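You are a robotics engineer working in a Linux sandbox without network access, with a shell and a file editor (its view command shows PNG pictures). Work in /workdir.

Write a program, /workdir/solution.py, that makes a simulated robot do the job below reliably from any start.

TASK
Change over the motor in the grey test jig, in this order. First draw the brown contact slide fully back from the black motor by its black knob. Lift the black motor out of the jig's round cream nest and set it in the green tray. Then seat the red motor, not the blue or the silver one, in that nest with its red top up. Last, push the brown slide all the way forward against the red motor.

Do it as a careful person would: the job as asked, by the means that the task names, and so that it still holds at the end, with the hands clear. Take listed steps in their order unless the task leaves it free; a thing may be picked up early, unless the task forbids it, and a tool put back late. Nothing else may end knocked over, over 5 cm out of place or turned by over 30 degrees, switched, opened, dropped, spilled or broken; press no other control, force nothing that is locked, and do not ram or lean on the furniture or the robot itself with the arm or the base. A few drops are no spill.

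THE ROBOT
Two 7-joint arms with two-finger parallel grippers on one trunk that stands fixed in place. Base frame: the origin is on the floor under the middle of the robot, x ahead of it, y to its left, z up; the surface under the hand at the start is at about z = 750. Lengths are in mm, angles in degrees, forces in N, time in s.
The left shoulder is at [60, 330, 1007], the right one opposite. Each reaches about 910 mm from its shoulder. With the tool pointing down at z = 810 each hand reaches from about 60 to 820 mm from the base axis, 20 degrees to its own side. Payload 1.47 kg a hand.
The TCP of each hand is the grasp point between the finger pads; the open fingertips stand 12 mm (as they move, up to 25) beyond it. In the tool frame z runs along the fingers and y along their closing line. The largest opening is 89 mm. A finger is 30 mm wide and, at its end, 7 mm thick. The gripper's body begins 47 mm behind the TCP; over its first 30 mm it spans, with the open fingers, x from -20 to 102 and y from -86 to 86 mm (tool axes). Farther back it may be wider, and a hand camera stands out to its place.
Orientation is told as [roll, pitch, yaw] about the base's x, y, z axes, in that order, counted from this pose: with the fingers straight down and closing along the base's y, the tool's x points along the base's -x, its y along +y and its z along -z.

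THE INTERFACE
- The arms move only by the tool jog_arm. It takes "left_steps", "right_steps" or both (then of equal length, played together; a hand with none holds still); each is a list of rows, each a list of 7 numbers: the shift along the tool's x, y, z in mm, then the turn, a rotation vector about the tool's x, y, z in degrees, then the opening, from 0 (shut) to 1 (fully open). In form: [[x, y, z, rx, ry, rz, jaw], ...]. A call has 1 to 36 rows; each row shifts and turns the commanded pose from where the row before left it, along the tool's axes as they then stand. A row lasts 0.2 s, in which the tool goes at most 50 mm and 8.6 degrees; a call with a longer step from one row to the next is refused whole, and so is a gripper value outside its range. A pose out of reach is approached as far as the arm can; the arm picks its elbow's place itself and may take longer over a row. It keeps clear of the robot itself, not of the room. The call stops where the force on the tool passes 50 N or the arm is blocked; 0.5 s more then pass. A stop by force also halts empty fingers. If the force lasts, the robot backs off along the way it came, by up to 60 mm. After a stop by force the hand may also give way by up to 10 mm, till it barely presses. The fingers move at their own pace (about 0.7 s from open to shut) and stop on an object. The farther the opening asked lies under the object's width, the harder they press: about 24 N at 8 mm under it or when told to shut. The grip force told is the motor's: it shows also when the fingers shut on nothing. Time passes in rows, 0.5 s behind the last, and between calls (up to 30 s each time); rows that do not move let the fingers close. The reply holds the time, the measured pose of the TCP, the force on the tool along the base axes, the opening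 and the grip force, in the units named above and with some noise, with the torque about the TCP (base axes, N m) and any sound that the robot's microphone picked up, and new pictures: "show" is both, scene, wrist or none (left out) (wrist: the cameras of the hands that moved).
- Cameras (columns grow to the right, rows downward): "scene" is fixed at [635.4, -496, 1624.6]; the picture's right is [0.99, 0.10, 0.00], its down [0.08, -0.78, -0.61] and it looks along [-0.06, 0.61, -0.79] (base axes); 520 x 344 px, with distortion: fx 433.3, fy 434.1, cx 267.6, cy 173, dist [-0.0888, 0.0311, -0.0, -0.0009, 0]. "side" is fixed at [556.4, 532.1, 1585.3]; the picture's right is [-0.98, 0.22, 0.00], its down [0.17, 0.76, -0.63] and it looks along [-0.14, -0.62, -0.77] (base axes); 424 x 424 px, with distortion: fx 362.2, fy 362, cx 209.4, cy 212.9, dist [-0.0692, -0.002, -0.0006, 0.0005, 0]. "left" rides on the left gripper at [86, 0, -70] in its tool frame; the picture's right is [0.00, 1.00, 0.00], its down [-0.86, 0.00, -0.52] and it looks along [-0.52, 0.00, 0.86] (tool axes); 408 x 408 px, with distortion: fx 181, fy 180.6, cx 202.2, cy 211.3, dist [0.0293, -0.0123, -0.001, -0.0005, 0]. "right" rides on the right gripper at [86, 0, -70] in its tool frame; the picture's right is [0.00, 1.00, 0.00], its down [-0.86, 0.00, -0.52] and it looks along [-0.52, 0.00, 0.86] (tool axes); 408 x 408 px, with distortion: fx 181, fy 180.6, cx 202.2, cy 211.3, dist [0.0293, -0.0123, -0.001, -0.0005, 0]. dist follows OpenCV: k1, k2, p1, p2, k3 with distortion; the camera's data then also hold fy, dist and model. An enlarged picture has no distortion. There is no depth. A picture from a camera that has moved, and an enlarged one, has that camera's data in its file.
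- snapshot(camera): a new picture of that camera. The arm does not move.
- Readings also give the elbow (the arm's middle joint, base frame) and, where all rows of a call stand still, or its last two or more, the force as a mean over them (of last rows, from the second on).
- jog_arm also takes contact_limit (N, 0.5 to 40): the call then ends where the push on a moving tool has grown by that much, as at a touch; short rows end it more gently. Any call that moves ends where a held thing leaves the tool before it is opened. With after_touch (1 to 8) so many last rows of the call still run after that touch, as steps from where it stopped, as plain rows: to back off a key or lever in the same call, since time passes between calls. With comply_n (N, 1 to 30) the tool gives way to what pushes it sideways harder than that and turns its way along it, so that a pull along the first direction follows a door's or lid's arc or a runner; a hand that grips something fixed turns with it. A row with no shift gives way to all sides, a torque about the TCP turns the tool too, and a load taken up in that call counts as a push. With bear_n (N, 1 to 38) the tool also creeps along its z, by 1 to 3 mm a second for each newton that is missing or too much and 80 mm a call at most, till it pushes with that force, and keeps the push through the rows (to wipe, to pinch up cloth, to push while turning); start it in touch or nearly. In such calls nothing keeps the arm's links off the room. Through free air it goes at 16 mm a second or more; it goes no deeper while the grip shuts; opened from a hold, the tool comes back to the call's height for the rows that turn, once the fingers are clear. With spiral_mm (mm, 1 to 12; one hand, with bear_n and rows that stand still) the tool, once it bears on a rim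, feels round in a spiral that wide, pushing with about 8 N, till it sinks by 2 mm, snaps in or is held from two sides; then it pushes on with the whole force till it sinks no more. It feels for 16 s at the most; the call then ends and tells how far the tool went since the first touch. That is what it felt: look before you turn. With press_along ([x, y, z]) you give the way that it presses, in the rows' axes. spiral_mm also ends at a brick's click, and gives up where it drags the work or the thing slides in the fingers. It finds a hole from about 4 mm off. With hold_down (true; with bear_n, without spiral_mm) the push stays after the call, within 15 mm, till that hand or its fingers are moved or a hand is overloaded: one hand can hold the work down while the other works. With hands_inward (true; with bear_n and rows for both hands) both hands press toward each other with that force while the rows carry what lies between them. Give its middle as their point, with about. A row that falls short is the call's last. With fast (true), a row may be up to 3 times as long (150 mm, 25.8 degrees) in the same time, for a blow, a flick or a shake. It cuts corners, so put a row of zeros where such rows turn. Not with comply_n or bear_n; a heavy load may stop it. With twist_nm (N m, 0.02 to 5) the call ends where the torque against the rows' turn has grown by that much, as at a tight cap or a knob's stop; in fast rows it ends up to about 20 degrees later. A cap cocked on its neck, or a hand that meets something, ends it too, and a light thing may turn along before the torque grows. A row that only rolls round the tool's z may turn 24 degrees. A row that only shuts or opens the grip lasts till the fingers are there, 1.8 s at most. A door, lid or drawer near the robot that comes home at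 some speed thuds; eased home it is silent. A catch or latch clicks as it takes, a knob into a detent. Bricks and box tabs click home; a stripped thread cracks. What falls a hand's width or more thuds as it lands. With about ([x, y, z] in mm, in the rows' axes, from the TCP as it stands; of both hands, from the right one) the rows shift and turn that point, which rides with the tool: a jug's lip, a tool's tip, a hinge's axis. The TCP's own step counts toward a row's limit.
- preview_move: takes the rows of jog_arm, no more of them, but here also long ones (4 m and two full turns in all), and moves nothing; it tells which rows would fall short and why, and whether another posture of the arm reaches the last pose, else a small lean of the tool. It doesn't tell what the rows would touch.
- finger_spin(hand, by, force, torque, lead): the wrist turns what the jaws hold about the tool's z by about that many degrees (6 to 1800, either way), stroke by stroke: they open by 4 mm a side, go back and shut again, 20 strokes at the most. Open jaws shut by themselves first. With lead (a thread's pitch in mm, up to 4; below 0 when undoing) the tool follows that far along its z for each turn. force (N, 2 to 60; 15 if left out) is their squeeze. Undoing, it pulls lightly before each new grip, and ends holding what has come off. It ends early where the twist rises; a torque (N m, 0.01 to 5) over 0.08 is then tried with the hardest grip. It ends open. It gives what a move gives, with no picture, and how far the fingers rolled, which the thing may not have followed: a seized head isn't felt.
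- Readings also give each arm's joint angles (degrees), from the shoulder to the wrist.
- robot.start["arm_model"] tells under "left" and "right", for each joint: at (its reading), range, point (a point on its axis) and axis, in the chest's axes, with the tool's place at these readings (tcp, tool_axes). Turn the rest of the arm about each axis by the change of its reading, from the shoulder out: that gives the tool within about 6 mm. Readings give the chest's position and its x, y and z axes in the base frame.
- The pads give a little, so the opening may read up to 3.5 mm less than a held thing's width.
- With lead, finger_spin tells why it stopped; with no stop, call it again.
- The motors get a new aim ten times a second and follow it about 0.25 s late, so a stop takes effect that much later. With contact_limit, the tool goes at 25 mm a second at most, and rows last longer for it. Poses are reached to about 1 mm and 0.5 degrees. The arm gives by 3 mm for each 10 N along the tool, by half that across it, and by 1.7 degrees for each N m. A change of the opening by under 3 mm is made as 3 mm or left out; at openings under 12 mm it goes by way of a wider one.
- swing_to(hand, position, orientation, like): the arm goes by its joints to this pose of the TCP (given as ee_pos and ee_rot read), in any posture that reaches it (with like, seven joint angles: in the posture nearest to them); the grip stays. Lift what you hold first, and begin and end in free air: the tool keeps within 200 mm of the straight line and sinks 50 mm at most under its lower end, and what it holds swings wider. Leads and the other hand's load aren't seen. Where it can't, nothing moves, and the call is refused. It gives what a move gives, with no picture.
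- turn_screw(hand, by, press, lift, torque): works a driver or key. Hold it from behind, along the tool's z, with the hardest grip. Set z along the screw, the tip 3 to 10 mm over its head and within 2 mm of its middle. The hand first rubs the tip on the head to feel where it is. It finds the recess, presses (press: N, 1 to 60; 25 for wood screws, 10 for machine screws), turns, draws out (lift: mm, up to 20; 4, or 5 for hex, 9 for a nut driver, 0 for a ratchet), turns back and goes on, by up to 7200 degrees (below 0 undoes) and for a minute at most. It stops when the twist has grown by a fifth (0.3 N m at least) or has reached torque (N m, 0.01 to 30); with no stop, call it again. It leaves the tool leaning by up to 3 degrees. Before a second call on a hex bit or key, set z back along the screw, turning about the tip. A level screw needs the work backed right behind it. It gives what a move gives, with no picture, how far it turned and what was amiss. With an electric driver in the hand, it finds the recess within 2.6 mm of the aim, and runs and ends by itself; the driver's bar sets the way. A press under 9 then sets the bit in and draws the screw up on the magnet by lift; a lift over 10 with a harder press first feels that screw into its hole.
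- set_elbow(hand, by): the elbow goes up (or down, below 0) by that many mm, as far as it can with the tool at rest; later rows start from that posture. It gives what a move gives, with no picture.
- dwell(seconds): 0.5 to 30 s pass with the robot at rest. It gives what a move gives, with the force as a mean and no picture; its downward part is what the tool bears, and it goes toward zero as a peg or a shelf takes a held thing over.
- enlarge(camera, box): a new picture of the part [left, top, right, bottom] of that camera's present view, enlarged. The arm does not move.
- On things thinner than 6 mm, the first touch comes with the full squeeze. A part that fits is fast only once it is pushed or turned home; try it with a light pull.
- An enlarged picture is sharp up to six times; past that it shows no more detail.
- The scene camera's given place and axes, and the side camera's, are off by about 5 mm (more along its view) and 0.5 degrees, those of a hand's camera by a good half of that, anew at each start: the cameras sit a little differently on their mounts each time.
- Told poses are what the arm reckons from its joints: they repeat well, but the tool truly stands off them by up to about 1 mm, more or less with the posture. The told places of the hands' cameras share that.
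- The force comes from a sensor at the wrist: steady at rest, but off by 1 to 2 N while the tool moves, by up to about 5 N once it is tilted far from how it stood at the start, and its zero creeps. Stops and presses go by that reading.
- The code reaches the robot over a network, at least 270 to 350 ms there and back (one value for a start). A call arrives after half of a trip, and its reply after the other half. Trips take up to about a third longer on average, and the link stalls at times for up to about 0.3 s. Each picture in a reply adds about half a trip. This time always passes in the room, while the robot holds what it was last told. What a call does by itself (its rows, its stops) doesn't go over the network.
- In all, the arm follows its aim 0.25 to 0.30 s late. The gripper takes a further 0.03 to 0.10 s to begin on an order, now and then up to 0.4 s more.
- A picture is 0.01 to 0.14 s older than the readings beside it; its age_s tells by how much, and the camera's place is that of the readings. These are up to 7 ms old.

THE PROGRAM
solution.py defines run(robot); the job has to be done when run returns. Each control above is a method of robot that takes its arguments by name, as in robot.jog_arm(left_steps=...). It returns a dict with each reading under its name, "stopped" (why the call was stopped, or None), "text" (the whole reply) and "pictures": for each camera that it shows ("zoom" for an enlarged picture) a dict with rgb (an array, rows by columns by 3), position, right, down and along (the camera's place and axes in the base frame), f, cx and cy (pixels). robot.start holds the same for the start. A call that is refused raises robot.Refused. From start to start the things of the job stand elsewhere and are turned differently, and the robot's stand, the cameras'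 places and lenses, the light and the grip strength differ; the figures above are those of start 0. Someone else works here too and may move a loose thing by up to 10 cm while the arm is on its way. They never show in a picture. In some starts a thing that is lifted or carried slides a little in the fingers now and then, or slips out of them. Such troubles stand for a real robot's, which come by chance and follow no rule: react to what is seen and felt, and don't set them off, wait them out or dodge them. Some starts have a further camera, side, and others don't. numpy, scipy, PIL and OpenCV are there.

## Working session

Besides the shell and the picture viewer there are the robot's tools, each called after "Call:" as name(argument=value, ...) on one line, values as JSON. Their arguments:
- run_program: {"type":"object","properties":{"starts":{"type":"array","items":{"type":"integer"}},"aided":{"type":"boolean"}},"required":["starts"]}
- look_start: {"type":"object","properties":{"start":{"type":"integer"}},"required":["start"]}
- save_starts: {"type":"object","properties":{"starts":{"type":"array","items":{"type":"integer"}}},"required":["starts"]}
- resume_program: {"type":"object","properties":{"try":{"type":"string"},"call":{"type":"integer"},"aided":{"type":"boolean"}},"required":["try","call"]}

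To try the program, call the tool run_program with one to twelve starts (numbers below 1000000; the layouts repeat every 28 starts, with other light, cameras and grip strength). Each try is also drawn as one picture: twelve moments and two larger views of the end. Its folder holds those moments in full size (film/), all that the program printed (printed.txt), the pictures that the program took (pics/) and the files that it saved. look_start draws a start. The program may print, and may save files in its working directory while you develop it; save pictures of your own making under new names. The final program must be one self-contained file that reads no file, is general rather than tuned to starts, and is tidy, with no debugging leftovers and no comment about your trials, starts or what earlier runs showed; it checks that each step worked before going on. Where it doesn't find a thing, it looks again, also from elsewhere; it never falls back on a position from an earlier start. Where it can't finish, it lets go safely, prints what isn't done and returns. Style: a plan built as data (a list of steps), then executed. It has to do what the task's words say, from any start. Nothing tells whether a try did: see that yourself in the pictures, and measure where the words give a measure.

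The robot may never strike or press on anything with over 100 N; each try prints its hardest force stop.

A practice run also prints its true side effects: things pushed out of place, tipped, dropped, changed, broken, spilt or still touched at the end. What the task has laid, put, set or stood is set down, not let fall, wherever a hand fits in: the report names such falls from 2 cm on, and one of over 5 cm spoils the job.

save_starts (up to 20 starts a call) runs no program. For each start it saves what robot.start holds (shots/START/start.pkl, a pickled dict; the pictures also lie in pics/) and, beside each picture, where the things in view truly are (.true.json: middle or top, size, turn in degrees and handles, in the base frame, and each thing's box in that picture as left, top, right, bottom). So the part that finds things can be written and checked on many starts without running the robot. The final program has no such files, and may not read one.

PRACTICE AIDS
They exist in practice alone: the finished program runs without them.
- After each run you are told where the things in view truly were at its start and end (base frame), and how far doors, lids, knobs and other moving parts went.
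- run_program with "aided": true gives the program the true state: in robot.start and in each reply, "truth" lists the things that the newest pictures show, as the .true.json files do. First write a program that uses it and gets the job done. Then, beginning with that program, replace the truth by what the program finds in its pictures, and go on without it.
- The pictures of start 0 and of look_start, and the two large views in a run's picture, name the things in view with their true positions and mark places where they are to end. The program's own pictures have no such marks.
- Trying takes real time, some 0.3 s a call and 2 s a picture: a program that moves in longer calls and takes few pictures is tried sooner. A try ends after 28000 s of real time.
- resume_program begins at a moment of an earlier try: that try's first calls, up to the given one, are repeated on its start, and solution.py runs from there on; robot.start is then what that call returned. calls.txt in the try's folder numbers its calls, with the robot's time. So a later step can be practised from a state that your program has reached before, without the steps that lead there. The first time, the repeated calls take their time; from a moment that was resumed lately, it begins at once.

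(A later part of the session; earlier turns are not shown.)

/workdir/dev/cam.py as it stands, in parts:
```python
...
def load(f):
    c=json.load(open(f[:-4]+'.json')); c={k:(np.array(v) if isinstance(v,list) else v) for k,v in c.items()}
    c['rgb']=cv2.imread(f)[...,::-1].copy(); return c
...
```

```bash
cd /workdir && cat src/e_job.py
```

```text
# ---------------------------------------------------------------- the job

class Job:
    """What the robot knows of the room, and the things that it can do there."""

    def __init__(self, robot):
        self.robot = robot
        self.left, self.right = Hand(robot, "left"), Hand(robot, "right")
        self.lens = robot.start["pictures"]["left"]
        self.camera = Camera(self.lens, self.left.pose)
        self.grips = all_grips()
        self.jig = None
        self.drawn = 0.0
        self.tray = None
        self.motors = {}       # the middle of each motor where it was last seen, by colour
        self.in_vain = []      # the (pick, place) poses of moves that did not work

    def room(self, without=None):
        return Room(self.jig, self.drawn, [at for colour, at in self.motors.items() if colour != without])

    # ------------------------------------------------------------ looking

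    def snapshot(self):
        return View(self.robot.snapshot(camera="left")["pictures"]["left"], self.camera, self.left.gap)

    def zoom(self, point, radius):
        """An enlarged picture of what lies within a radius of a point."""
        x, y, depth = self.left.pose.then(self.camera.on_tool).local(point)
        middle = np.array([self.lens["cx"], self.lens["cy"]])
        box = middle + self.lens["f"] / depth * np.array([[x - radius, y - radius], [x + radius, y + radius]])
        box = np.clip(box, 0, len(self.lens["rgb"]) - 1).astype(int).ravel().tolist()
        return View(self.robot.enlarge(camera="left", box=box)["pictures"]["zoom"], self.camera, self.left.gap)

    def travel(self, goal, opening=FULL_GAP, without=None):
        """Take the empty left hand to a pose, well clear of everything."""
        route = self.room(without).route(self.left.pose, goal, hand_points(FULL_GAP), TRAVEL_MARGIN)
        if route is None:
            raise Failed("the left hand has no clear way")
        self.left.opening = opening
        self.left.move(*route, goal)

    def viewpoints(self, point, distance, count):
        """Take the camera to so many places round a point, one after another."""
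        room, poses = self.room(), {}
        for roll in (0.0, 50.0, -50.0, 90.0, -90.0, 25.0, -25.0):
            at_point = Frame(point, easy_axes(point) @ turned(roll * UP))
            for back in distance + np.arange(0.0, 120.0, 20.0):
                pose = backed_off(at_point, back)
                if strain(pose, point) < np.inf and room.clearance(pose.world(hand_points(FULL_GAP))) > TRAVEL_MARGIN:
                    poses[roll] = pose
                    break
        poses = [poses[roll] for roll in sorted(list(poses)[:count])]
        if poses and turn_between(self.left.pose.R, poses[0].R) > turn_between(self.left.pose.R, poses[-1].R):
            poses.reverse()
        for pose in poses:
            self.travel(pose)
            yield

    def find_jig(self):
        self.right.move(RIGHT_REST)
        for place in SURVEY_PLACES:
            self.left.move(Frame(np.array(place), tool_axes(0.0)))
            for rough in spot_jig(self.snapshot()):
                views = []
                for offset, yaw, lean in JIG_VIEWS:
                    self.left.move(Frame(rough.p + offset, tool_axes(yaw, lean_toward(yaw + 180.0, lean))))
                    views.append(self.zoom(rough.world([0.0, KNOB_Y / 2, BLOCK_TOP]), 70.0))
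                jig, quality = fit_jig(views, rough)
                if quality > 0.7:
                    self.jig = jig
                    self.motors = {"black": jig.world(MOTOR_MIDDLE)}
                    return
                self.camera.error = np.zeros(6)
        raise Failed("the jig is not to be seen")

    def find_tray(self):
        targets = [self.jig.world(place) for place in TRAY_SEARCH]
        for target in ([self.tray.p] if self.tray else []) + targets:
            for _ in self.viewpoints(target, 170.0, 1):
                tray = measure_tray(self.snapshot())
                if tray:
                    self.tray = tray
                    return tray
        raise Failed("the green tray is not to be seen")

    def motor_candidates(self, colour):
        """Where the motor may be: where it was, then whatever looks like it there and farther afield."""
        last = [self.motors[colour]] if colour in self.motors else []
        yield from last
        for target in last + [self.jig.world(place) for place in MOTOR_SEARCH]:
            views = [self.snapshot() for _ in self.viewpoints(target, 150.0, 2)]
            if views:
                self.motors.update(spot_spare_motors(views, self.room(), target))
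                yield from islice(spot_motors(views, self.room(colour), target, colour), 3)

    def find_motor(self, colour):
        for middle in self.motor_candidates(colour):
            views = [self.zoom(middle, 70.0) for _ in self.viewpoints(middle, 75.0, 3)]
            motor = measure_motor(views, middle, colour) if views else None
            if motor:
                self.motors[colour] = motor.world(MOTOR_MIDDLE)
                return motor
        raise Failed(f"the {colour} motor is not to be seen")

    # ------------------------------------------------------------ the slide

    def move_slide(self, drawn):
        """With the right hand, take the slide by its knob to one of its stops."""
        def at_knob(back):
            return self.jig.then(Frame(np.array([0.0, KNOB_Y - back, KNOB_TOP + 4.0]), tool_axes(-15.0)))

        self.travel(LEFT_REST)
        hand = self.right
        hand.opening = 40.0
        try:
            hand.move(backed_off(at_knob(self.drawn), 120.0))
            hand.move(backed_off(at_knob(self.drawn), 30.0))
            if hand.feel(at_knob(self.drawn), 8.0) > 5.0:
                raise Failed("the fingers met something over the knob")
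            hand.grip(5.0)
            if abs(hand.gap - 2 * KNOB_R) > 5.0:
                raise Failed("the fingers missed the knob")
            overrun = 8.0
            for force in SLIDE_FORCES:
                if hand.feel(at_knob(drawn + (overrun if drawn else -overrun)), force, step=2.0) < overrun + 1.0:
                    break
        finally:
            hand.grip(36.0)
            hand.move(backed_off(hand.pose, 120.0), RIGHT_REST, step=25.0)

    def check_slide(self, drawn):
        middle = self.jig.world([0.0, BLOCK_Y - drawn / 2, BLOCK_TOP])
        views = [self.zoom(middle, 85.0) for _ in self.viewpoints(middle, 90.0, 2)]
        found, quality = fit_slide(views, self.jig) if views else (None, 0.0)
        if quality < 0.6:
            raise Failed("the slide is not to be seen")
        self.drawn = float(np.clip(found, 0.0, SLIDE_TRAVEL))
        if abs(self.drawn - drawn) > 1.5:
            raise Failed(f"the slide is {abs(self.drawn - drawn):.0f} mm from its stop")

    # ------------------------------------------------------------ the motors

    def choose_way(self, colour, motor, goals, grips):
        """The best way to move a motor that the arm confirms and that has not failed before."""
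        ways = ways_to_move(self.room(colour), motor, goals, grips)
        fresh = (way for way in ways if not any(
            alike(motor.then(way[0]), pick) and alike(way[2].then(way[0]), place) for pick, place in self.in_vain))
        for grip, opening, goal in islice(fresh, 25):
            pick, place = motor.then(grip), goal.then(grip)
            if self.left.can_reach(backed_off(pick), pick, place.shifted(30.0 * UP), place.shifted(-5.0 * UP)):
                return grip, opening, goal
            self.in_vain.append((pick, place))
        raise Failed(f"the hand cannot get at the {colour} motor and its place")

    def pick_up(self, colour, motor, grip, opening):
        """Returns the motor's place in the tool frame."""
        self.travel(backed_off(motor.then(grip)), opening, without=colour)
        view = self.zoom(motor.world(MOTOR_MIDDLE), 60.0)
        now, quality = fit_motor([view], motor, colour, [3, 3, 1, 1, 1], (6, 3, 1.5))
        if quality < 0.5 or np.linalg.norm(now.p - motor.p) > 4.0:
            raise Failed(f"the {colour} motor is no longer where it was")
        if self.left.feel(motor.then(grip), 6.0) > 5.0:
            self.left.move(backed_off(self.left.pose), step=10.0)
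            raise Failed(f"the fingers met something beside the {colour} motor")
        self.left.grip(SQUEEZE)
        if not self.holds_motor():
            raise Failed(f"the fingers missed the {colour} motor")
        held = self.left.pose.inverse().then(motor)
        return Frame(np.array([held.p[0], grip.inverse().p[1], held.p[2]]), grip.R.T)

    def holds_motor(self):
        return self.left.opening == SQUEEZE and self.left.gap > 2 * MOTOR_R - 6.0

    def carry(self, colour, held, goal):
        """Take the motor in the hand to just over its goal, low over what lies between."""
        points = np.vstack([hand_points(2 * MOTOR_R), held.world(MOTOR_POINTS)])
        route = self.room(colour).route(self.left.pose, goal.then(held.inverse()), points, CARRY_MARGIN)
        if route is None:
            raise Failed(f"there is no clear way for the {colour} motor")
        try:
            self.left.move(route[0], step=5.0)
            self.left.move(*route[1:], step=15.0, turn=6.0)
        finally:
            self.note_motor_below(colour, self.left.pose.then(held))
        if not self.holds_motor():
            raise Failed(f"the {colour} motor slipped out of the fingers")

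    def note_motor_below(self, colour, motor):
        middle = motor.world(MOTOR_MIDDLE)
        self.motors[colour] = np.r_[middle[:2], self.room(colour).level(middle) + MOTOR_R]

    def look_at_held(self, colour, held):
        """The motor's place in the tool frame as it is now."""
        view = self.zoom(self.left.pose.then(held).world(MOTOR_MIDDLE), 50.0)
        seen, quality = fit_held_motor(view, self.left.pose, held, colour)
        if quality < 0.55 or np.linalg.norm(seen.p - held.p) < 2.0:
            return held
        return seen if turn_between(seen.R, held.R) > 9.0 else Frame(seen.p, held.R)

    def lower(self, place, probes):
        """Lower the held motor till it touches; while that is on a rim, lift it and try just beside."""
        across, heights = place.R[:, 1], []
        for x, y in probes:
            aim = place.shifted(x * np.cross(across, UP) + y * across)
            if heights:
                self.left.move(self.left.pose.shifted((RING_TOP + 2.0) * UP), step=4.0)
            self.left.move(aim.shifted((self.left.pose.p[2] - aim.p[2]) * UP), step=4.0, turn=3.0)
            self.left.feel(aim.shifted(-10.0 * UP), 4.0, step=2.0)
            heights.append(self.left.pose.p[2] - place.p[2])
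            if heights[-1] < max(0.5 * RING_TOP, max(heights) - 0.7 * RING_TOP):
                return

    def let_go(self, opening):
        self.left.grip(opening)
        self.left.move(backed_off(self.left.pose), step=10.0)

    def move_motor(self, colour, motor, goals, new_goals=None):
        """Move a motor to one of the goals, or else to where it can be gripped anew; True for a goal.

        new_goals(goal) is asked just before it is set down, and tells others if that one no longer serves.
        """
        grip, opening, goal = self.choose_way(colour, motor, goals + regrip_goals(self.jig, motor), self.grips)
        final = any(goal is wanted for _, wanted in goals)
        self.in_vain.append((motor.then(grip), goal.then(grip)))
        held = self.pick_up(colour, motor, grip, opening)
        self.in_vain.pop()
        self.carry(colour, held, goal)
        others = new_goals(goal) if final and new_goals else None
        if others:
            same_grip = Grips(Frame(grip.p[None], grip.R[None]), np.array([opening]), np.zeros(1))
            goal = self.choose_way(colour, self.left.pose.then(held), others, same_grip)[2]
            self.carry(colour, held, goal)
        in_nest = np.linalg.norm(goal.p - self.jig.p) < NEST_R
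        self.lower(goal.then(self.look_at_held(colour, held).inverse()), NEST_PROBES if in_nest else [(0, 0)])
        self.motors[colour] = goal.world(MOTOR_MIDDLE)
        self.let_go(opening)
        return final

    def tray_goals_if_moved(self, goal):
        tray = measure_tray(self.snapshot())
        if tray is None or inside_tray(tray, goal) > 3.0:
            return None
        self.tray = tray
        return tray_goals(tray)

    def put_in_tray(self, colour):
        for _ in range(GRIPS_IN_A_ROW):
            goals = tray_goals(self.find_tray())
            if self.move_motor(colour, self.find_motor(colour), goals, self.tray_goals_if_moved):
                return

    def check_in_tray(self, colour):
        motor = self.find_motor(colour)
        if inside_tray(self.find_tray(), motor) < -2.0:
            raise Failed(f"the {colour} motor is not inside the green tray")
        if angle_between(motor.R[:, 2], UP) > 12.0:
            raise Failed(f"the {colour} motor does not stand upright in the green tray")

    def seat_in_nest(self, colour):
        goals = [(20.0 * abs(yaw), seat_of(self.jig).then(level_frame(np.zeros(3), yaw))) for yaw in (0, -10, 10)]
        for _ in range(GRIPS_IN_A_ROW):
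            if self.move_motor(colour, self.find_motor(colour), goals):
                return

    def check_in_nest(self, colour):
        motor = seat_of(self.jig).inverse().then(self.find_motor(colour))
        foot = motor.world(lathe((MOTOR_R, 0.0)))
        if motor.R[2, 2] < 0.9 or np.linalg.norm(motor.p[:2]) > 5.0 or foot[:, 2].max() > RING_TOP / 2:
            raise Failed(f"the {colour} motor does not sit in the nest")
        if abs(azimuth(motor.R[:, 0])) > 25.0:
            raise Failed(f"the {colour} motor's contacts do not face the slide")

    def make_safe(self):
        """Set down whatever the left hand still grips, right where it is."""
        if self.holds_motor():
            self.left.feel(self.left.pose.shifted(-120.0 * UP), 4.0)
        if self.left.opening == SQUEEZE:
            self.let_go(SHAFT_TOP + 2 * FINGER_ROOM)

    def clear_hands(self):
        self.travel(LEFT_REST)
        self.right.move(RIGHT_REST)


@dataclass
class Step:
    """One step of the job; act and check raise Failed where it did not work."""
    name: str
    act: Callable
    check: Callable = None
    arguments: tuple = ()
    tries: int = 3


PLAN = [
    Step("find the jig", Job.find_jig),
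    Step("draw the slide back", Job.move_slide, Job.check_slide, (SLIDE_TRAVEL,)),
    Step("set the black motor in the green tray", Job.put_in_tray, Job.check_in_tray, ("black",), tries=8),
    Step("seat the red motor in the nest", Job.seat_in_nest, Job.check_in_nest, ("red",), tries=8),
    Step("push the slide forward", Job.move_slide, Job.check_slide, (0.0,)),
    Step("take the hands clear", Job.clear_hands),
]


def attempt(job, action, *arguments):
    """Run one action; tells whether it worked."""
    try:
        action(job, *arguments)
    except (Failed, job.robot.Refused) as trouble:
        print(f"  {trouble}")
        return False
    return True


def carry_out(job, step):
    for _ in range(step.tries):
        if all(attempt(job, action, *step.arguments) for action in (step.act, step.check) if action):
            return True
        attempt(job, Job.make_safe)
    return False


def run(robot):
    job = Job(robot)
    for index, step in enumerate(PLAN):
        if not carry_out(job, step):
            if job.jig:
                attempt(job, Job.clear_hands)
            print("Not done: " + "; ".join(left.name for left in PLAN[index:]))
            return
        print(f"Done: {step.name}")
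```

```bash
cd /workdir && cat build.sh dev/ed.py dev/base.py dev/trace.py dev/h2.py dev/tr.py dev/p7.py dev/p6.py dev/p5.py; ls runs dev
```

```text
#!/bin/bash
cd /workdir; (for f in src/a_geom.py src/b_view.py src/c_find.py src/d_move.py; do cat $f; echo; done; cat src/e_job.py "$@") > solution.py
def sub(f,a,b):
    s=open(f).read(); assert s.count(a)==1,(a,s.count(a)); open(f,'w').write(s.replace(a,b))
def between_(f,a,b,new):
    s=open(f).read(); i=s.index(a); j=s.index(b,i); open(f,'w').write(s[:i]+new+s[j:])
A,B,C,D,E=['/workdir/src/%s.py'%n for n in ('a_geom','b_view','c_find','d_move','e_job')]
import pickle,glob,time,json,sys
for f in 'a_geom b_view c_find d_move e_job'.split(): exec(compile(open(f'/workdir/src/{f}.py').read(),f,'exec'))
exec('\n'.join(open('/workdir/dev/p1.py').read().split("if __name__")[0].split('\n')[2:]))
np.set_printoptions(precision=1,suppress=True,linewidth=200)
def wrap(a): return (a+180)%360-180
def truths(k):
    out=[]
    for f in glob.glob(f'/workdir/shots/{k}/pics/*.true.json'):
        T=json.load(open(f)); out+=T['things'] if isinstance(T,dict) else T
    return out
def desc(t):
    y,l=yaw_and_lean(t.R); return '%s yaw %.0f lean %.0f>%.0f'%(t.p,y,np.linalg.norm(l),azimuth(t.R[:,2]))
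def loadk(f):
    d=pickle.load(open(f,'rb')); cam=Camera.__new__(Camera); cam.on_tool=Frame(*d['on_tool'][1:]); cam.error=d['error']; cam.gains=np.ones(3,np.float32)
    def un(x):
        if isinstance(x,tuple) and isinstance(x[0],str) and x[0]=='F': return Frame(*x[1:])
        if isinstance(x,tuple) and isinstance(x[0],str) and x[0]=='Room':
            r=Room.__new__(Room); r.jig=Frame(x[1],x[2]); r.blocks=x[3]; return r
        return x
    return [View(p,cam,g) for p,g in zip(d['pics'],d['gaps'])],[un(a) for a in d['args']],d['truth']
def mot(m): return 'None' if m is None else '%s tilt %.1f>%.0f lead %.0f'%(m.world(MOTOR_MIDDLE),angle_between(m.R[:,2],UP),azimuth(m.R[:,2]),azimuth(m.R[:,0]))


# ---- dev trace
import pickle as _pk
np.set_printoptions(precision=1,suppress=True,linewidth=200)
_LOG=open('trace.txt','w')
def _p(*a): print(*a,file=_LOG,flush=True)
def _d(v):
    if isinstance(v,Frame):
        if v.p.ndim>1: return '..'
        return '<%s z>%.0f/%.1f x>%.0f>'%(v.p,azimuth(v.R[:,2]),angle_between(v.R[:,2],UP),azimuth(v.R[:,0]))
    if isinstance(v,(tuple,)): return '('+' '.join(map(_d,v))+')'
    if isinstance(v,(float,np.floating)): return '%.2f'%v
    if isinstance(v,(str,bool,int,np.ndarray,type(None))): return str(v)[:110]
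    return '..'
def _wrap(owner,name,pre=False):
    f=owner[name] if isinstance(owner,dict) else getattr(owner,name)
    def g(*a,**k):
        if pre: _p('>',name,_d(a))
        try: r=f(*a,**k)
        except Exception as e: _p(name,'raised',repr(e)[:200]); raise
        h=a[0]
        _p(name,'' if pre else _d(a),'->',_d(r),('at '+_d(h.pose)+' gap %s F %s t %s'%(h.gap,h._f,h._t)) if isinstance(h,Hand) else '')
        return r
    if isinstance(owner,dict): owner[name]=g
    else: setattr(owner,name,g)
_note=Hand.note
def _n(s,r):
    _note(s,r); s._f=r[s.side+'_force']; s._t=r['clock']; s._j=r[s.side+'_joint angles']
    if r.get('stopped') and 'as was asked' not in r['stopped']: _p('STOP',s.side,r['stopped'],_d(s.pose),s._j)
Hand.note=_n
for _m in ('feel','grip','can_reach'): _wrap(Hand,_m)
for _m in ('pick_up','carry'): _wrap(Job,_m,True)
for _m in ('choose_way',): _wrap(Job,_m)
for _m in ('fit_jig','fit_slide','measure_tray','measure_motor','fit_held_motor'): _wrap(globals(),_m)
_cnt=[0]; _truth=[None]
def _keep(name):
    f=globals()[name]
    def g(views,*a):
        _cnt[0]+=1; vs=views if isinstance(views,list) else [views]
        pk=lambda x:('F',x.p,x.R) if isinstance(x,Frame) else ('Room',x.jig.p,x.jig.R,x.blocks) if isinstance(x,Room) else x if isinstance(x,(str,np.ndarray,float,tuple)) else None
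        _pk.dump(dict(pics=[v._pic for v in vs],gaps=[v._gap for v in vs],on_tool=pk(vs[0].camera.on_tool),error=vs[0].camera.error,args=[pk(x) for x in a],truth=_truth[0]),open('k%02d_%s.pkl'%(_cnt[0],name),'wb'))
        _p('k%02d'%_cnt[0],name)
        return f(views,*a)
    globals()[name]=g
_vi=View.__init__
def _v(s,pic,cam,gap): _vi(s,pic,cam,gap); s._pic=pic; s._gap=gap
View.__init__=_v
for _m in ('measure_motor','spot_motors','fit_held_motor','measure_tray','fit_jig','fit_slide'): _keep(_m)

# ---- practice harness: lets go of the motor on purpose, to exercise the recovery
_run=run; _left={'black':3,'red':3}; _rng=None
_carry=Job.carry
def _bad_carry(s,colour,held,goal):
    final=np.linalg.norm((goal.p-s.jig.world(SPARE_SPOT))[:2])>50
    now=s.left.pose.then(held)
    if not(final and _left[colour]>0 and now.R[2,2]>.9): return _carry(s,colour,held,goal)
    _left[colour]-=1; room=s.room(colour); pts=np.vstack([hand_points(2*MOTOR_R),held.world(MOTOR_POINTS)])
    mode=_rng.choice(['tilt','tilt','edge','edge','any'])
    for i in range(3000):
        end=s.jig.local(s.tray.p) if colour=='black' else np.array([-130,163,0.])
        f=_rng.uniform(0,1); p=end*f+_rng.normal(0,15,3)
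        if mode=='edge': p[0 if colour=='black' else 1]=_rng.uniform(86,96); p[1 if colour=='black' else 0]=_rng.uniform(-15,50)*(1 if colour=='black' else -2)
        p=s.jig.world(p); p[2]=760
        m=level_frame(p,azimuth(now.R[:,0])+_rng.uniform(-100,100)*(1 if mode=='tilt' else .3))
        if mode=='tilt': m=m.turned_about(p,lean_toward(_rng.uniform(0,360),_rng.uniform(55,75)))
        t=room.raised(m.then(held.inverse()),pts,10)
        if strain(t,t.p)<120 and t.then(held).p[2]-room.level(p,20)<45 and room.headroom(t.world(pts))>10 and s.left.can_reach(t): break
    else: return _carry(s,colour,held,goal)
    _carry(s,colour,held,t.then(held)); _p('PRACTICE DROP',mode,colour,s.jig.local(s.left.pose.then(held).p))
    s.left.grip(70.); s.left.move(s.left.pose.shifted(40*UP)); s.left.grip(SQUEEZE)
    raise Failed('practice drop '+mode)
Job.carry=_bad_carry
def run(robot):
    global _rng
    _rng=np.random.default_rng(int(abs(robot.start['left_ee_pos'][0]*1e4+robot.start['pictures']['scene']['position'][0]*10)))
    class R:
        def __getattr__(s,n):
            f=getattr(robot,n)
            if n not in('enlarge','snapshot'): return f
            def g(**k):
                r=f(**k); T=r.get('truth') or []; _truth[0]=T['things'] if isinstance(T,dict) else T; return r
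            return g
    mm=measure_motor
    def m2(v,mid,*a):
        r=mm(v,mid,*a); c=[t for t in _truth[0] if t['name']=='motor rotor']
        if c:
            t=min(c,key=lambda t:np.linalg.norm(t['centre']-(mid if r is None else r.p)))
            _p('   TRUE',t['centre'],t['axis'],'' if r is None else 'err %s ang %.0f'%(r.world(20*UP)-t['centre'],angle_between(r.R[:,2],t['axis'])))
        return r
    globals()['measure_motor']=m2
    for st in PLAN: st.tries+=3
    _run(R())
import sys,re
for d in sys.argv[1:]:
    print('==',d); k=''; prev=''; nf=0; out=[]
    for l in open('/workdir/runs/%s/trace.txt'%d):
        l=re.sub(r'\s+',' ',l.strip()); l=re.sub(r'(\d)\.\d*(?=[ \]>,)]|$)',r'\1',l) if not l.startswith(('TRUE','feel')) else l; l=l.replace('[ ','[').replace(' ]',']')
        if re.match(r'k\d',l): k=l.split()[0]; continue
        if l.startswith('measure_motor'): out.append(k+' M '+l.split('->')[1])
        elif l.startswith('TRUE'):
            m=re.search(r'err \[(.*)\] ang (\d+)',l)
            if not m or max(abs(float(x)) for x in m[1].split())>1.6 or int(m[2])>4: out[-1]+=' '+l
        elif l.startswith('can_reach'): nf+='False' in l
        elif l.startswith('choose_way'): out.append('  way(%d refused) '%nf+l.split('->')[-1][:110]); nf=0
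        elif l.startswith('feel') and ('6.00)' in l or '4.00)' in l): out[-1]+=' feel '+l.split('->')[1].split()[0]
        elif l.startswith('grip (.. 20'): out[-1]+=' gap '+l.split('gap')[1].split()[0]
        elif l.startswith('fit_held'):
            a=re.findall(r'<(\[[^\]]*\]) z>[-\d]*/(\d+)',l); out[-1]+=' %s held %s>%s q%s'%(k,'/'.join(a[1]),'/'.join(a[2]),'')
        elif l.startswith(('STOP','PRACTICE','FAIL')): out.append('  '+l.replace('the commanded pose is now the measured one','')[:190])
    for a,b in zip(['']*2+out,out):
        print(b)
exec(open('/workdir/dev/base.py').read())
rows=[]
for a in sys.argv[1:]:
    d,k=a.split(':'); V,(mid,col,*rest),T=loadk(glob.glob(f'runs/*{d}/{k}_*')[-1]); m=measure_motor(V,mid,col,*rest); print(a,mid,mot(m))
    ims=[draw(v,motor_parts(m,col)+[Part(m.world(MOTOR_LEADS)),Part(m.world(MOTOR_SHAFT))] if m else [],1.2) for v in V]
    rows.append(np.hstack(ims+[0*ims[0]]*(3-len(ims))))
cv2.imwrite('dev/m.png',np.vstack(rows))
exec(open('/workdir/dev/base.py').read())
for foot,capfoot,edge in ((0.3,26,28.5),(0.3,25,28.5),(0.3,24,28),(0.3,24.5,27.5)):
  MOTOR_BODY = lathe((MOTOR_R - foot, 0.0), (MOTOR_R, STATOR_TOP), (MOTOR_R, edge), (MOTOR_R - 2.3, MOTOR_TOP))
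  MOTOR_CAP = lathe((MOTOR_R, capfoot), (MOTOR_R, edge), (MOTOR_R - 2.3, MOTOR_TOP)); R=[]
  for d in sorted(glob.glob('runs/00[78]_*')):
    V,(mid,col),_=loadk(d+'/k12_measure_motor.pkl'); o=[]
    B,(mid0,_),_=loadk(d+'/k04_measure_motor.pkl')
    for vs,c in ((B,'black'),(V,'black'),(V,'red')):
        m,q=fit_motor(vs,motor_at(mid,UP),c,[8,8,5,8,8],(6,4,2,1.5,1.5)); o+=[(m.world(MOTOR_MIDDLE)-mid)[2],angle_between(m.R[:,2],UP)]
    V,(tool,held,col),_=loadk(d+'/k11_fit_held_motor.pkl')
    h,q=fit_held_motor(V[0],tool,held,col); o+=[*(h.p-held.p)[::2],np.degrees(h.R[0,2])]; R.append(o)
  print(foot,capfoot,edge); print(np.array(R).T)
exec(open('/workdir/dev/base.py').read())
t0=time.time(); G=all_grips(); print(len(G.costs),(G.costs>1999).sum(),len(hand_points(50.)),time.time()-t0)
for y in (-30,0,100,180,250,300):
    for d in (0,50,200):
        a,b=yaw_and_lean(tool_axes(y,lean_toward(d,40))); assert abs(a-y)<1e-6 and np.allclose(b,lean_toward(d,40))
assert np.allclose(tool_axes(140,lean_toward(320,40)),Rotation.from_euler('xyz',[0,40,140],degrees=True).as_matrix()@tool_axes(0))
for k in range(28):
    T=truths(k); n=np.array([t for t in T if 'nest' in t['name']][0]['top']); tr=[t for t in T if t['name']=='tested motor tray'][0]
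    J=level_frame(n,0); tray=level_frame(np.array(tr['top'])-[0,0,4],tr['yaw']); room=Room(J,36,[n+[-41,159,-28],n+[-43,222,-28]])
    t0=time.time(); m=seat_of(J); g,o,goal=next(ways_to_move(room,m,tray_goals(tray)+regrip_goals(J,m),G))
    pts=np.vstack([hand_points(35.),g.inverse().world(MOTOR_POINTS)]); r=room.route(m.then(g),goal.then(g),pts,10)
    print(k,desc(m.then(g)),'|',desc(goal.then(g)),'off',tray.local(goal.p)[:2],'in %.0f'%inside_tray(tray,goal),'head %.0f'%min(room.headroom(p.world(pts)) for p in r),len(r),'%.1fs'%(time.time()-t0),end=' ')
    m=level_frame(n+[-130,163,-43],174); g,o,goal=next(ways_to_move(room,m,[(0,seat_of(J))],G)); print('red',desc(m.then(g))[20:])
for d in sorted(glob.glob('runs/006_*')):
    cam,V,log,n=loadrun(d)
    J,q=fit_jig([V['v1'],V['v2'],V['v3']],next(spot_jig(V['survey']))); vs=[V['reds'],V['survey']]; c=J.world(MOTOR_SEARCH[0]); t0=time.time()
    sp=dict(spot_spare_motors(vs,Room(J,0,[]),c)); print({k:v-n for k,v in sp.items()},[p-n for p in islice(spot_motors(vs,Room(J,0,list(sp.values())),c,'red'),3)],'%.1f'%(time.time()-t0))
dev:
base.py
cam.py
e1.py
e2.py
e3.py
ed.py
h1.py
h2.py
lib.py
m.png
m2.png
mont.py
p1.py
p2.py
p3.py
p4.py
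p5.py
p6.py
p7.py
summ.py
summ2.py
t1.py
t2.py
tr.py
trace.py
v1.py

runs:
003_start4
004_start0
005_start9
006_start0
006_start1
006_start2
006_start3
006_start4
006_start5
007_start10
007_start17
007_start9
008_start100
008_start101
008_start102
008_start103
008_start104
008_start105
008_start106
008_start107
009_start105
010_start200
010_start201
010_start202
010_start203
```

```bash
cd /workdir && python dev/p7.py 201:k26 202:k21 008_start105:k12 203:k15 && cat dev/p1.py | head -40
```

```text
201:k26 [515.3 -30.2 811.4] [516.7 -30.5 812.2] tilt 5.5>146 lead 179
202:k21 [565.3  19.6 811.6] [566.4  18.9 812. ] tilt 5.2>150 lead 179
008_start105:k12 [564.9 -29.8 812.5] [563.7 -29.6 814.2] tilt 7.1>-46 lead -177
203:k15 [441.9 177.5 770. ] [435.6 183.6 768.3] tilt 177.9>-9 lead -173
import pickle,glob
exec(open('src/a_geom.py').read()+open('src/b_view.py').read())
def tool_of(s,h='left'): return Frame(np.array(s[h+'_ee_pos']),Rotation.from_euler('xyz',s[h+'_ee_rot'],degrees=True).as_matrix()@np.diag([-1.,1,-1]))
def draw(v,parts,S=1.5,mask=True):
    im=cv2.resize((255*(np.clip(v.rgb,0,255)[...,::-1]/255)**.7).astype(np.uint8),None,fx=S,fy=S)
    for p in parts:
        h=cv2.convexHull((((v.project(p.points)+.5)*S-.5)*16).astype(np.int32)); cv2.polylines(im,[h],True,(0,255,0) if p.look else (255,128,0),1,cv2.LINE_AA,4)
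    if mask:
        cs,_=cv2.findContours(cv2.resize(1-v.free,None,fx=S,fy=S),0,1); cv2.drawContours(im,cs,-1,(255,0,255),1)
    return cv2.resize(im,(int(408*S),int(408*S))) if S<2.5 else im
def loadrun(d):
    s=pickle.load(open('shots/%s/start.pkl'%d.split('start')[1],'rb')); cam=Camera(s['pictures']['left'],tool_of(s))
    log={e['tag']:e for e in pickle.load(open(d+'/log.pkl','rb'))}
    V={t:View(list(e['pics'].values())[0],cam,e['gap']) for t,e in log.items()}
    T=log['survey']['truth']; T=T['things'] if isinstance(T,dict) else T
    return cam,V,log,np.array([t for t in T if 'nest' in t['name']][0]['top'])
if __name__=='__main__':
  np.set_printoptions(precision=2,suppress=True,linewidth=200)
  for d in sorted(glob.glob('runs/006_*')):
    cam,V,log,n=loadrun(d)
    def model(x):
        cam.error=x[:6]; J=level_frame(n,0); D=x[6:]
        return [Part(J.world(lathe((RING_R+D[0],-12),(RING_R+D[0],5+D[1]))),'cream',n[2]+2),Part(J.world(corners((-15-D[2],-67+D[3],-6+D[10]),(15+D[2],-33+D[4],22+D[5]))),'brown'),
          Part(J.world(lathe((9+D[6],22),(9+D[6],52+D[7]))+[0,-52,0]),'grey'),Part(J.world(lathe((17.5+D[8],0),(17.5+D[8],30+D[9]),(16.5+D[8],31+D[9]))),'black',n[2]+10),Part(J.world(PINS)),Part(level_frame(n,180).world(MOTOR_LEADS))]
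    x,q=fit_outlines([V['v1'],V['v2'],V['v3']],model,[3]*3+[.3]*3+[3]*11,(8,6,4,2,1.2,1.2))
    print(x,q)
    if d.endswith('2'):
        ims=[draw(V[t],model(x),1.2) for t in ('v1','v2','v3')]+[draw(V['overtray'],[Part(V['overtray'].told.then(cam.on_tool.inverse()).world(p.reshape(-1,3))) for p in hand_parts(35)[:5]],1.2)]
  s=pickle.load(open('shots/1/start.pkl','rb')); cam=Camera(s['pictures']['left'],tool_of(s)); im2=[]
  for k,nm in ((1,'side'),(6,'side'),(7,'scene')):
    s=pickle.load(open('shots/%d/start.pkl'%k,'rb')); v=View(s['pictures'][nm],cam,89); T=tool_of(s,'right'); c=(v.project(T.world([10,0,-80]))*3).astype(int)
    im=draw(v,[Part(T.world(p.reshape(-1,3))) for p in hand_parts(89)],3,False); im2.append(cv2.getRectSubPix(im,(490,490),tuple(map(float,c))))
  im2.append(draw(V['tray'],[],1.2))
  cv2.imwrite('dev/m.png',np.vstack([np.hstack(ims),np.hstack(im2)]))
```

View /workdir/dev/m.png

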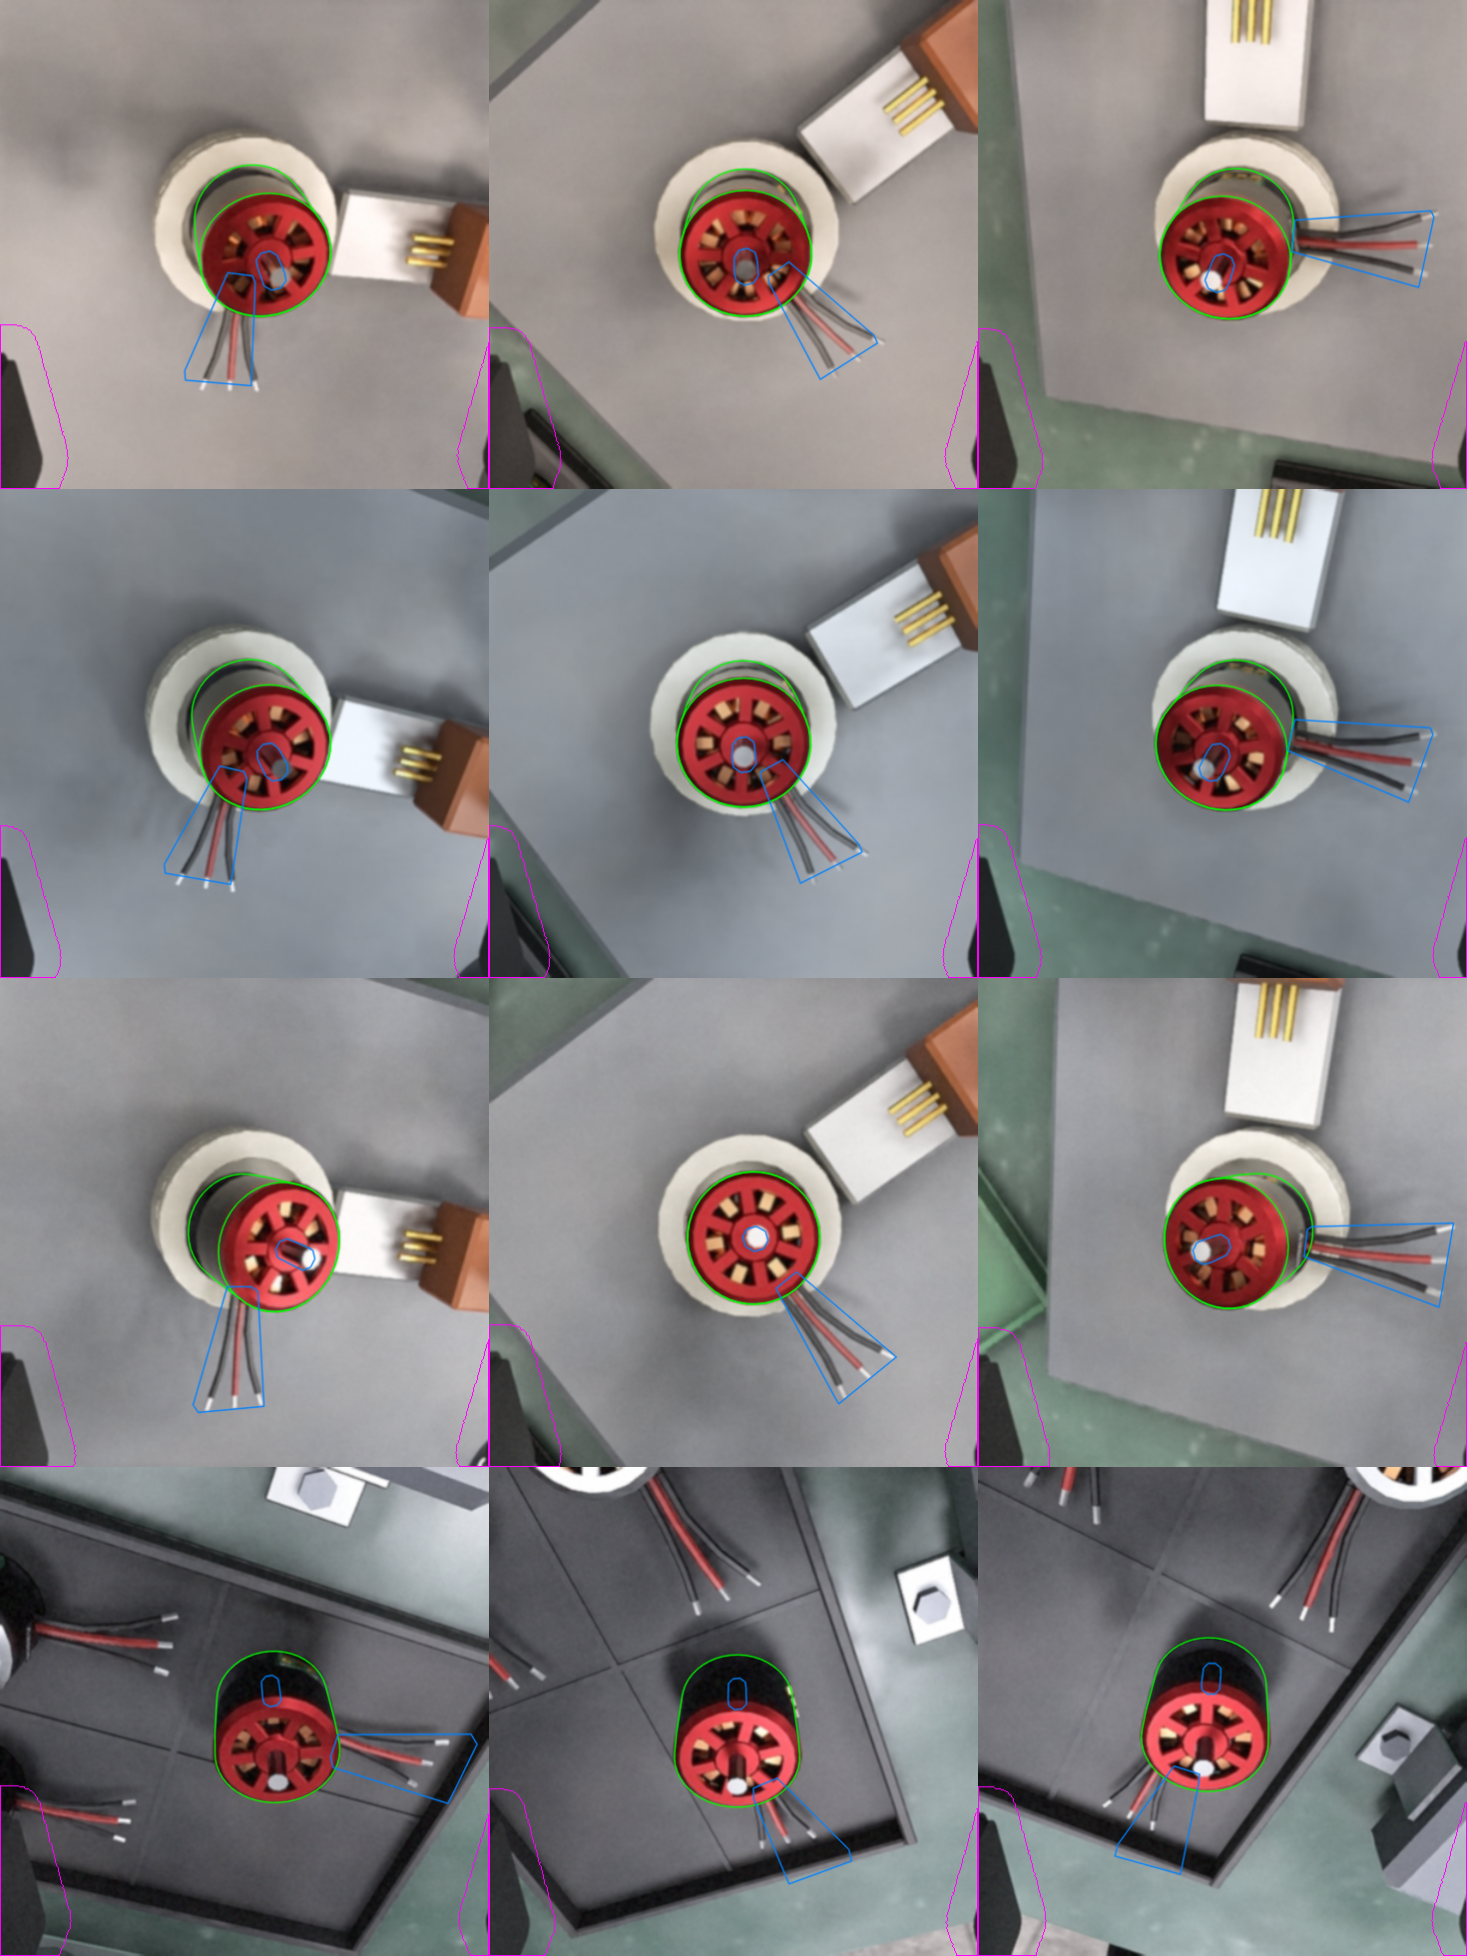

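View /workdir/start0/pics/000_scene.png

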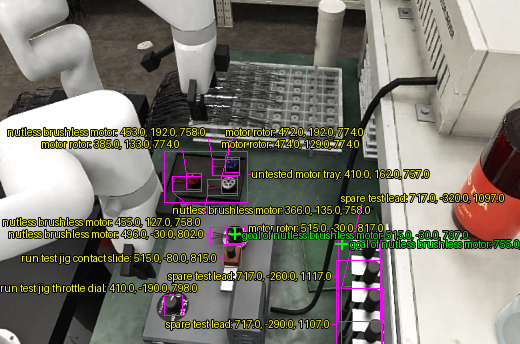

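```bash
cd /workdir && cat runs/010_start201/printed.txt; grep -n -B3 -A2 "STOP\|raised" runs/010_start201/trace.txt | grep -v "practice" | cut -c1-330 | head -70; python - <<'E'
import pickle
s=pickle.load(open('shots/0/start.pkl','rb'))
m=s['arm_model']['left']; print(m)
E
```

```text
Done: find the jig
Done: draw the slide back
  practice drop any
  practice drop edge
Done: set the black motor in the green tray
  practice drop tilt
  practice drop edge
  the left hand's move ended early: out of reach
  the left hand's move ended early: out of reach
  practice drop any
  the red motor does not sit in the nest
  the red motor does not sit in the nest
  the red motor does not sit in the nest
Done: seat the red motor in the nest
Done: push the slide forward
Done: take the hands clear
{'at': [43.67, -10.62, -15.56, 115.28, -2.93, 74.84, -150.9], 'range': [[-175.0, 175.0], [-116.0, 118.0], [-175.0, 175.0], [-3.0, 181.0], [-175.0, 175.0], [-95.0, 178.0], [-175.0, 175.0]], 'point': [[60.0, 330.0, 0.0], [60.0, 330.0, 0.0], [21.0, 367.3, 288.0], [66.6, 343.1, 297.3], [375.0, 175.8, 283.3], [375.0, 175.8, 283.3], [441.6, 138.7, 186.4]], 'axis': [[0.0, 0.0, -1.0], [0.6906, 0.7233, 0.0], [0.1333, -0.1272, -0.9829], [0.4746, 0.8788, -0.0494], [-0.8436, 0.4702, 0.2593], [0.4868, 0.8735, -0.0001], [-0.002, 0.0012, 1.0]], 'slides': [False, False, False, False, False, False, False], 'tcp': [441.9, 138.5, 36.6], 'tool_axes': [[-1.0, 0.0006, -0.002], [0.0006, 1.0, -0.0012], [0.002, -0.0012, -1.0]]}
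```

```bash
cd /workdir && python dev/tr.py 010_start201 | cut -c1-260 | tail -32; grep -n "PRACTICE DROP edge red" -A16 runs/010_start201/trace.txt | cut -c1-250; head -c 600 runs/010_start201/calls.txt
```

```text
k06 M  <[774 59 753] z>-113/0 x>177>
  way(0 refused)  (<[6 -1 37] z>165/140 x>165> 49 <[807 82 754] z>0/0 x>174>) feel 1.19 gap 34
  PRACTICE DROP edge black [88 -1 12] gap 19
k08 M  <[610 -52 766] z>7/87 x>-83>
  way(0 refused)  (<[-3 -13 26] z>75/90 x>-105> 49 <[438 -30 801] z>136/90 x>46>) feel 1.23 gap 34 k09 held [27 -0 15]/90>[28 -0 15]/88 q feel 10.70
k11 M  <[439 -31 801] z>136/90 x>46>
  way(0 refused)  (<[-1 -14 34] z>82/145 x>-98> 49 <[807 82 754] z>0/0 x>-52>) feel 1.13 gap 34 k13 held [8 -0 36]/145>[7 0 37]/145 q feel 10.41
k14 M  <[808 82 753] z>22/0 x>-51>
k17 M  <[385 132 754] z>-150/0 x>175>
  way(0 refused)  (<[0 0 35] z>0/180 x>150> 49 <[515 -30 796] z>0/0 x>-180>) feel 0.69 gap 34
  PRACTICE DROP tilt red [-100 98 10] gap 20
k18 M  None TRUE [407.0, 112.0, 780.0] [0.0, 0.41, 0.91]
k20 M  <[407 104 760] z>92/21 x>-136>
  way(0 refused)  (<[0 0 35] z>0/180 x>120> 49 <[515 -30 796] z>0/0 x>-180>) feel 1.61 gap 34
  PRACTICE DROP edge red [-23 91 -1] gap 20
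k21 M  <[491 70 766] z>88/50 x>-144>
  way(0 refused)  (<[0 6 37] z>-98/140 x>82> 49 <[515 -30 796] z>0/0 x>-180>) feel 4.48 gap 34 k22 held [17 0 38]/140>[11 -0 47]/142 q feel 12.35
k23 M  <[514 -42 801] z>90/1 x>179>
  way(0 refused)  (<[0 0 35] z>0/180 x>142> 49 <[515 -30 796] z>0/0 x>-180>) feel 0.41 gap 35
  PRACTICE DROP any red [-141 139 -20] gap 19
k24 M  <[374 108 759] z>94/18 x>175>
  way(0 refused)  (<[0 0 35] z>0/180 x>142> 49 <[515 -30 796] z>0/0 x>-180>) feel 0.92 gap 35 k25 held [0 0 35]/180>[0 0 34]/176 q feel 10.72
k26 M  <[517 -31 797] z>146/5 x>179> TRUE [516.0, -30.0, 817.0] [0.0, 0.0, 1.0] err [0.3 -0.2 0.2] ang 5
k27 M  <[517 -31 797] z>146/5 x>179> TRUE [516.0, -30.0, 817.0] [0.0, 0.0, 1.0] err [0.1 -0.3 0.3] ang 6
  way(0 refused)  (<[0 0 35] z>0/180 x>142> 49 <[515 -30 796] z>0/0 x>-180>) feel 1.13 gap 34 k28 held [0 0 35]/180>[-2 0 34]/172 q feel 13.04 feel 13.43 feel 18.22 feel 17.23 feel 13.06
k29 M  <[519 -29 797] z>151/5 x>-172> TRUE [517.0, -29.0, 817.0] [0.0, 0.0, 1.0] err [0.7 0.1 0.4] ang 5
k30 M  <[519 -29 797] z>150/5 x>-172> TRUE [517.0, -29.0, 817.0] [0.0, 0.0, 1.0] err [0.5 0.2 0.1] ang 5
  way(0 refused)  (<[0 0 35] z>0/180 x>135> 49 <[515 -30 796] z>0/0 x>-180>) feel 0.89 gap 34 k31 held [0 0 35]/180>[-1 0 34]/172 q feel 12.87 feel 12.78 feel 17.67 feel 13.00
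k32 M  <[516 -32 797] z>146/5 x>-180> TRUE [515.0, -31.0, 817.0] [0.0, 0.0, 1.0] err [0.4 -0.8 0.3] ang 5
k33 M  <[517 -32 797] z>150/5 x>-180> TRUE [515.0, -31.0, 817.0] [0.0, 0.0, 1.0] err [0.5 -0.8 0.1] ang 5
  way(0 refused)  (<[0 0 35] z>0/180 x>142> 49 <[515 -30 796] z>0/0 x>-180>) feel 0.27 gap 34 k34 held [-0 0 35]/180>[-2 0 34]/172 q feel 13.32 feel 12.99 feel 17.89 feel 17.00 feel 16.92 feel 15.69 feel 17.83 feel 12.60
k35 M  <[518 -32 797] z>135/4 x>-178>
119:PRACTICE DROP edge red [-23.7  91.1  -1.7]
120-grip (.. 70.00) -> None at <[491.9  60.6 830.7] z>124/179.7 x>-11> gap 69.6 F [0.3, -0.4, -0.3] t 330.0
121-grip (.. 20.00) -> None at <[492.1  59.7 870.9] z>124/179.7 x>-11> gap 20.0 F [-0.1, 0.0, 0.0] t 332.9
122-grip (.. 55.00) -> None at <[492.   59.7 870.9] z>124/179.7 x>-11> gap 54.8 F [0.1, 0.0, -0.2] t 334.4
123-k21 measure_motor
124-measure_motor (.. [491.5  60.8 767.3] red) -> <[491.9  70.6 766.5] z>88/50.2 x>-144> 
125-   TRUE [492.0, 87.0, 780.0] [0.01, 0.77, 0.64] err [ 0.3 -1.1 -0.7] ang 1
126-can_reach (.. <[519.9 109.4 836.5] z>-148/148.2 x>-60> <[497.4  95.6 794.1] z>-148/148.2 x>-60> <[514.4 -37.2 863.4] z>83/140.0 x>-97> <[514.4 -37.2 828.4] z>83/140.0 x>-97>) -> True at <[490.   61.7 842. ] z>-43/177.9 x>-82> gap 88.8 F [0.0, 0.1
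127-choose_way (.. red <[491.9  70.6 766.5] z>88/50.2 x>-144> .. ..) -> (<[ 0.9  6.9 37. ] z>-98/140.0 x>82> 49.60 <[515.3 -30.2 796.4] z>0/0.0 x>-180>) 
128-> pick_up (.. red <[491.9  70.6 766.5] z>88/50.2 x>-144> <[ 0.9  6.9 37. ] z>-98/140.0 x>82> 49.60)
129-feel (.. <[497.4  95.6 794.1] z>-148/148.2 x>-60> 6.00) -> 4.48 at <[500.4  96.4 797.3] z>-148/149.1 x>-60> gap 50.0 F [0.0, -0.1, 1.7] t 357.7
130-grip (.. 20.00) -> None at <[501.3  96.7 797.9] z>-147/149.1 x>-60> gap 34.4 F [2.0, -0.2, 2.3] t 359.0
131-pick_up  -> <[17.1  0.  38.3] z>180/140.0 x>84> 
132-> carry (.. red <[17.1  0.  38.3] z>180/140.0 x>84> <[515.3 -30.2 796.4] z>0/0.0 x>-180>)
133-carry  -> None 
134-k22 fit_held_motor
135-fit_held_motor (.. <[513.3 -42.7 858.9] z>83/140.0 x>-98> <[17.1  0.  38.3] z>180/140.0 x>84> red) -> (<[11.8 -0.  47.1] z>180/142.5 x>84> 0.67) 
1 2.4 s jog_arm
2 4.5 s jog_arm
3 4.9 s snapshot
4 7.0 s jog_arm
5 7.4 s enlarge
6 10.9 s jog_arm
7 11.2 s enlarge
8 14.7 s jog_arm
9 15.1 s enlarge
10 19.2 s jog_arm
11 22.5 s jog_arm
12 24.2 s jog_arm
13 26.9 s jog_arm
14 28.4 s jog_arm
15 33.9 s jog_arm
16 36.0 s jog_arm
17 40.9 s jog_arm
18 44.6 s jog_arm
19 45.0 s enlarge
20 48.3 s jog_arm
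21 48.7 s enlarge
22 52.9 s jog_arm
23 53.3 s snapshot
24 56.6 s jog_arm
25 56.9 s enlarge
26 60.2 s jog_arm
27 60.6 s enlarge
28 63.9 s jog_arm
29 64.2 s enlarge
30 65.7 s preview_move
31 69.2 s jog_arm
32 69.6 s enlarge
33 73.5 s jog_arm
34 75.0 s jog
```

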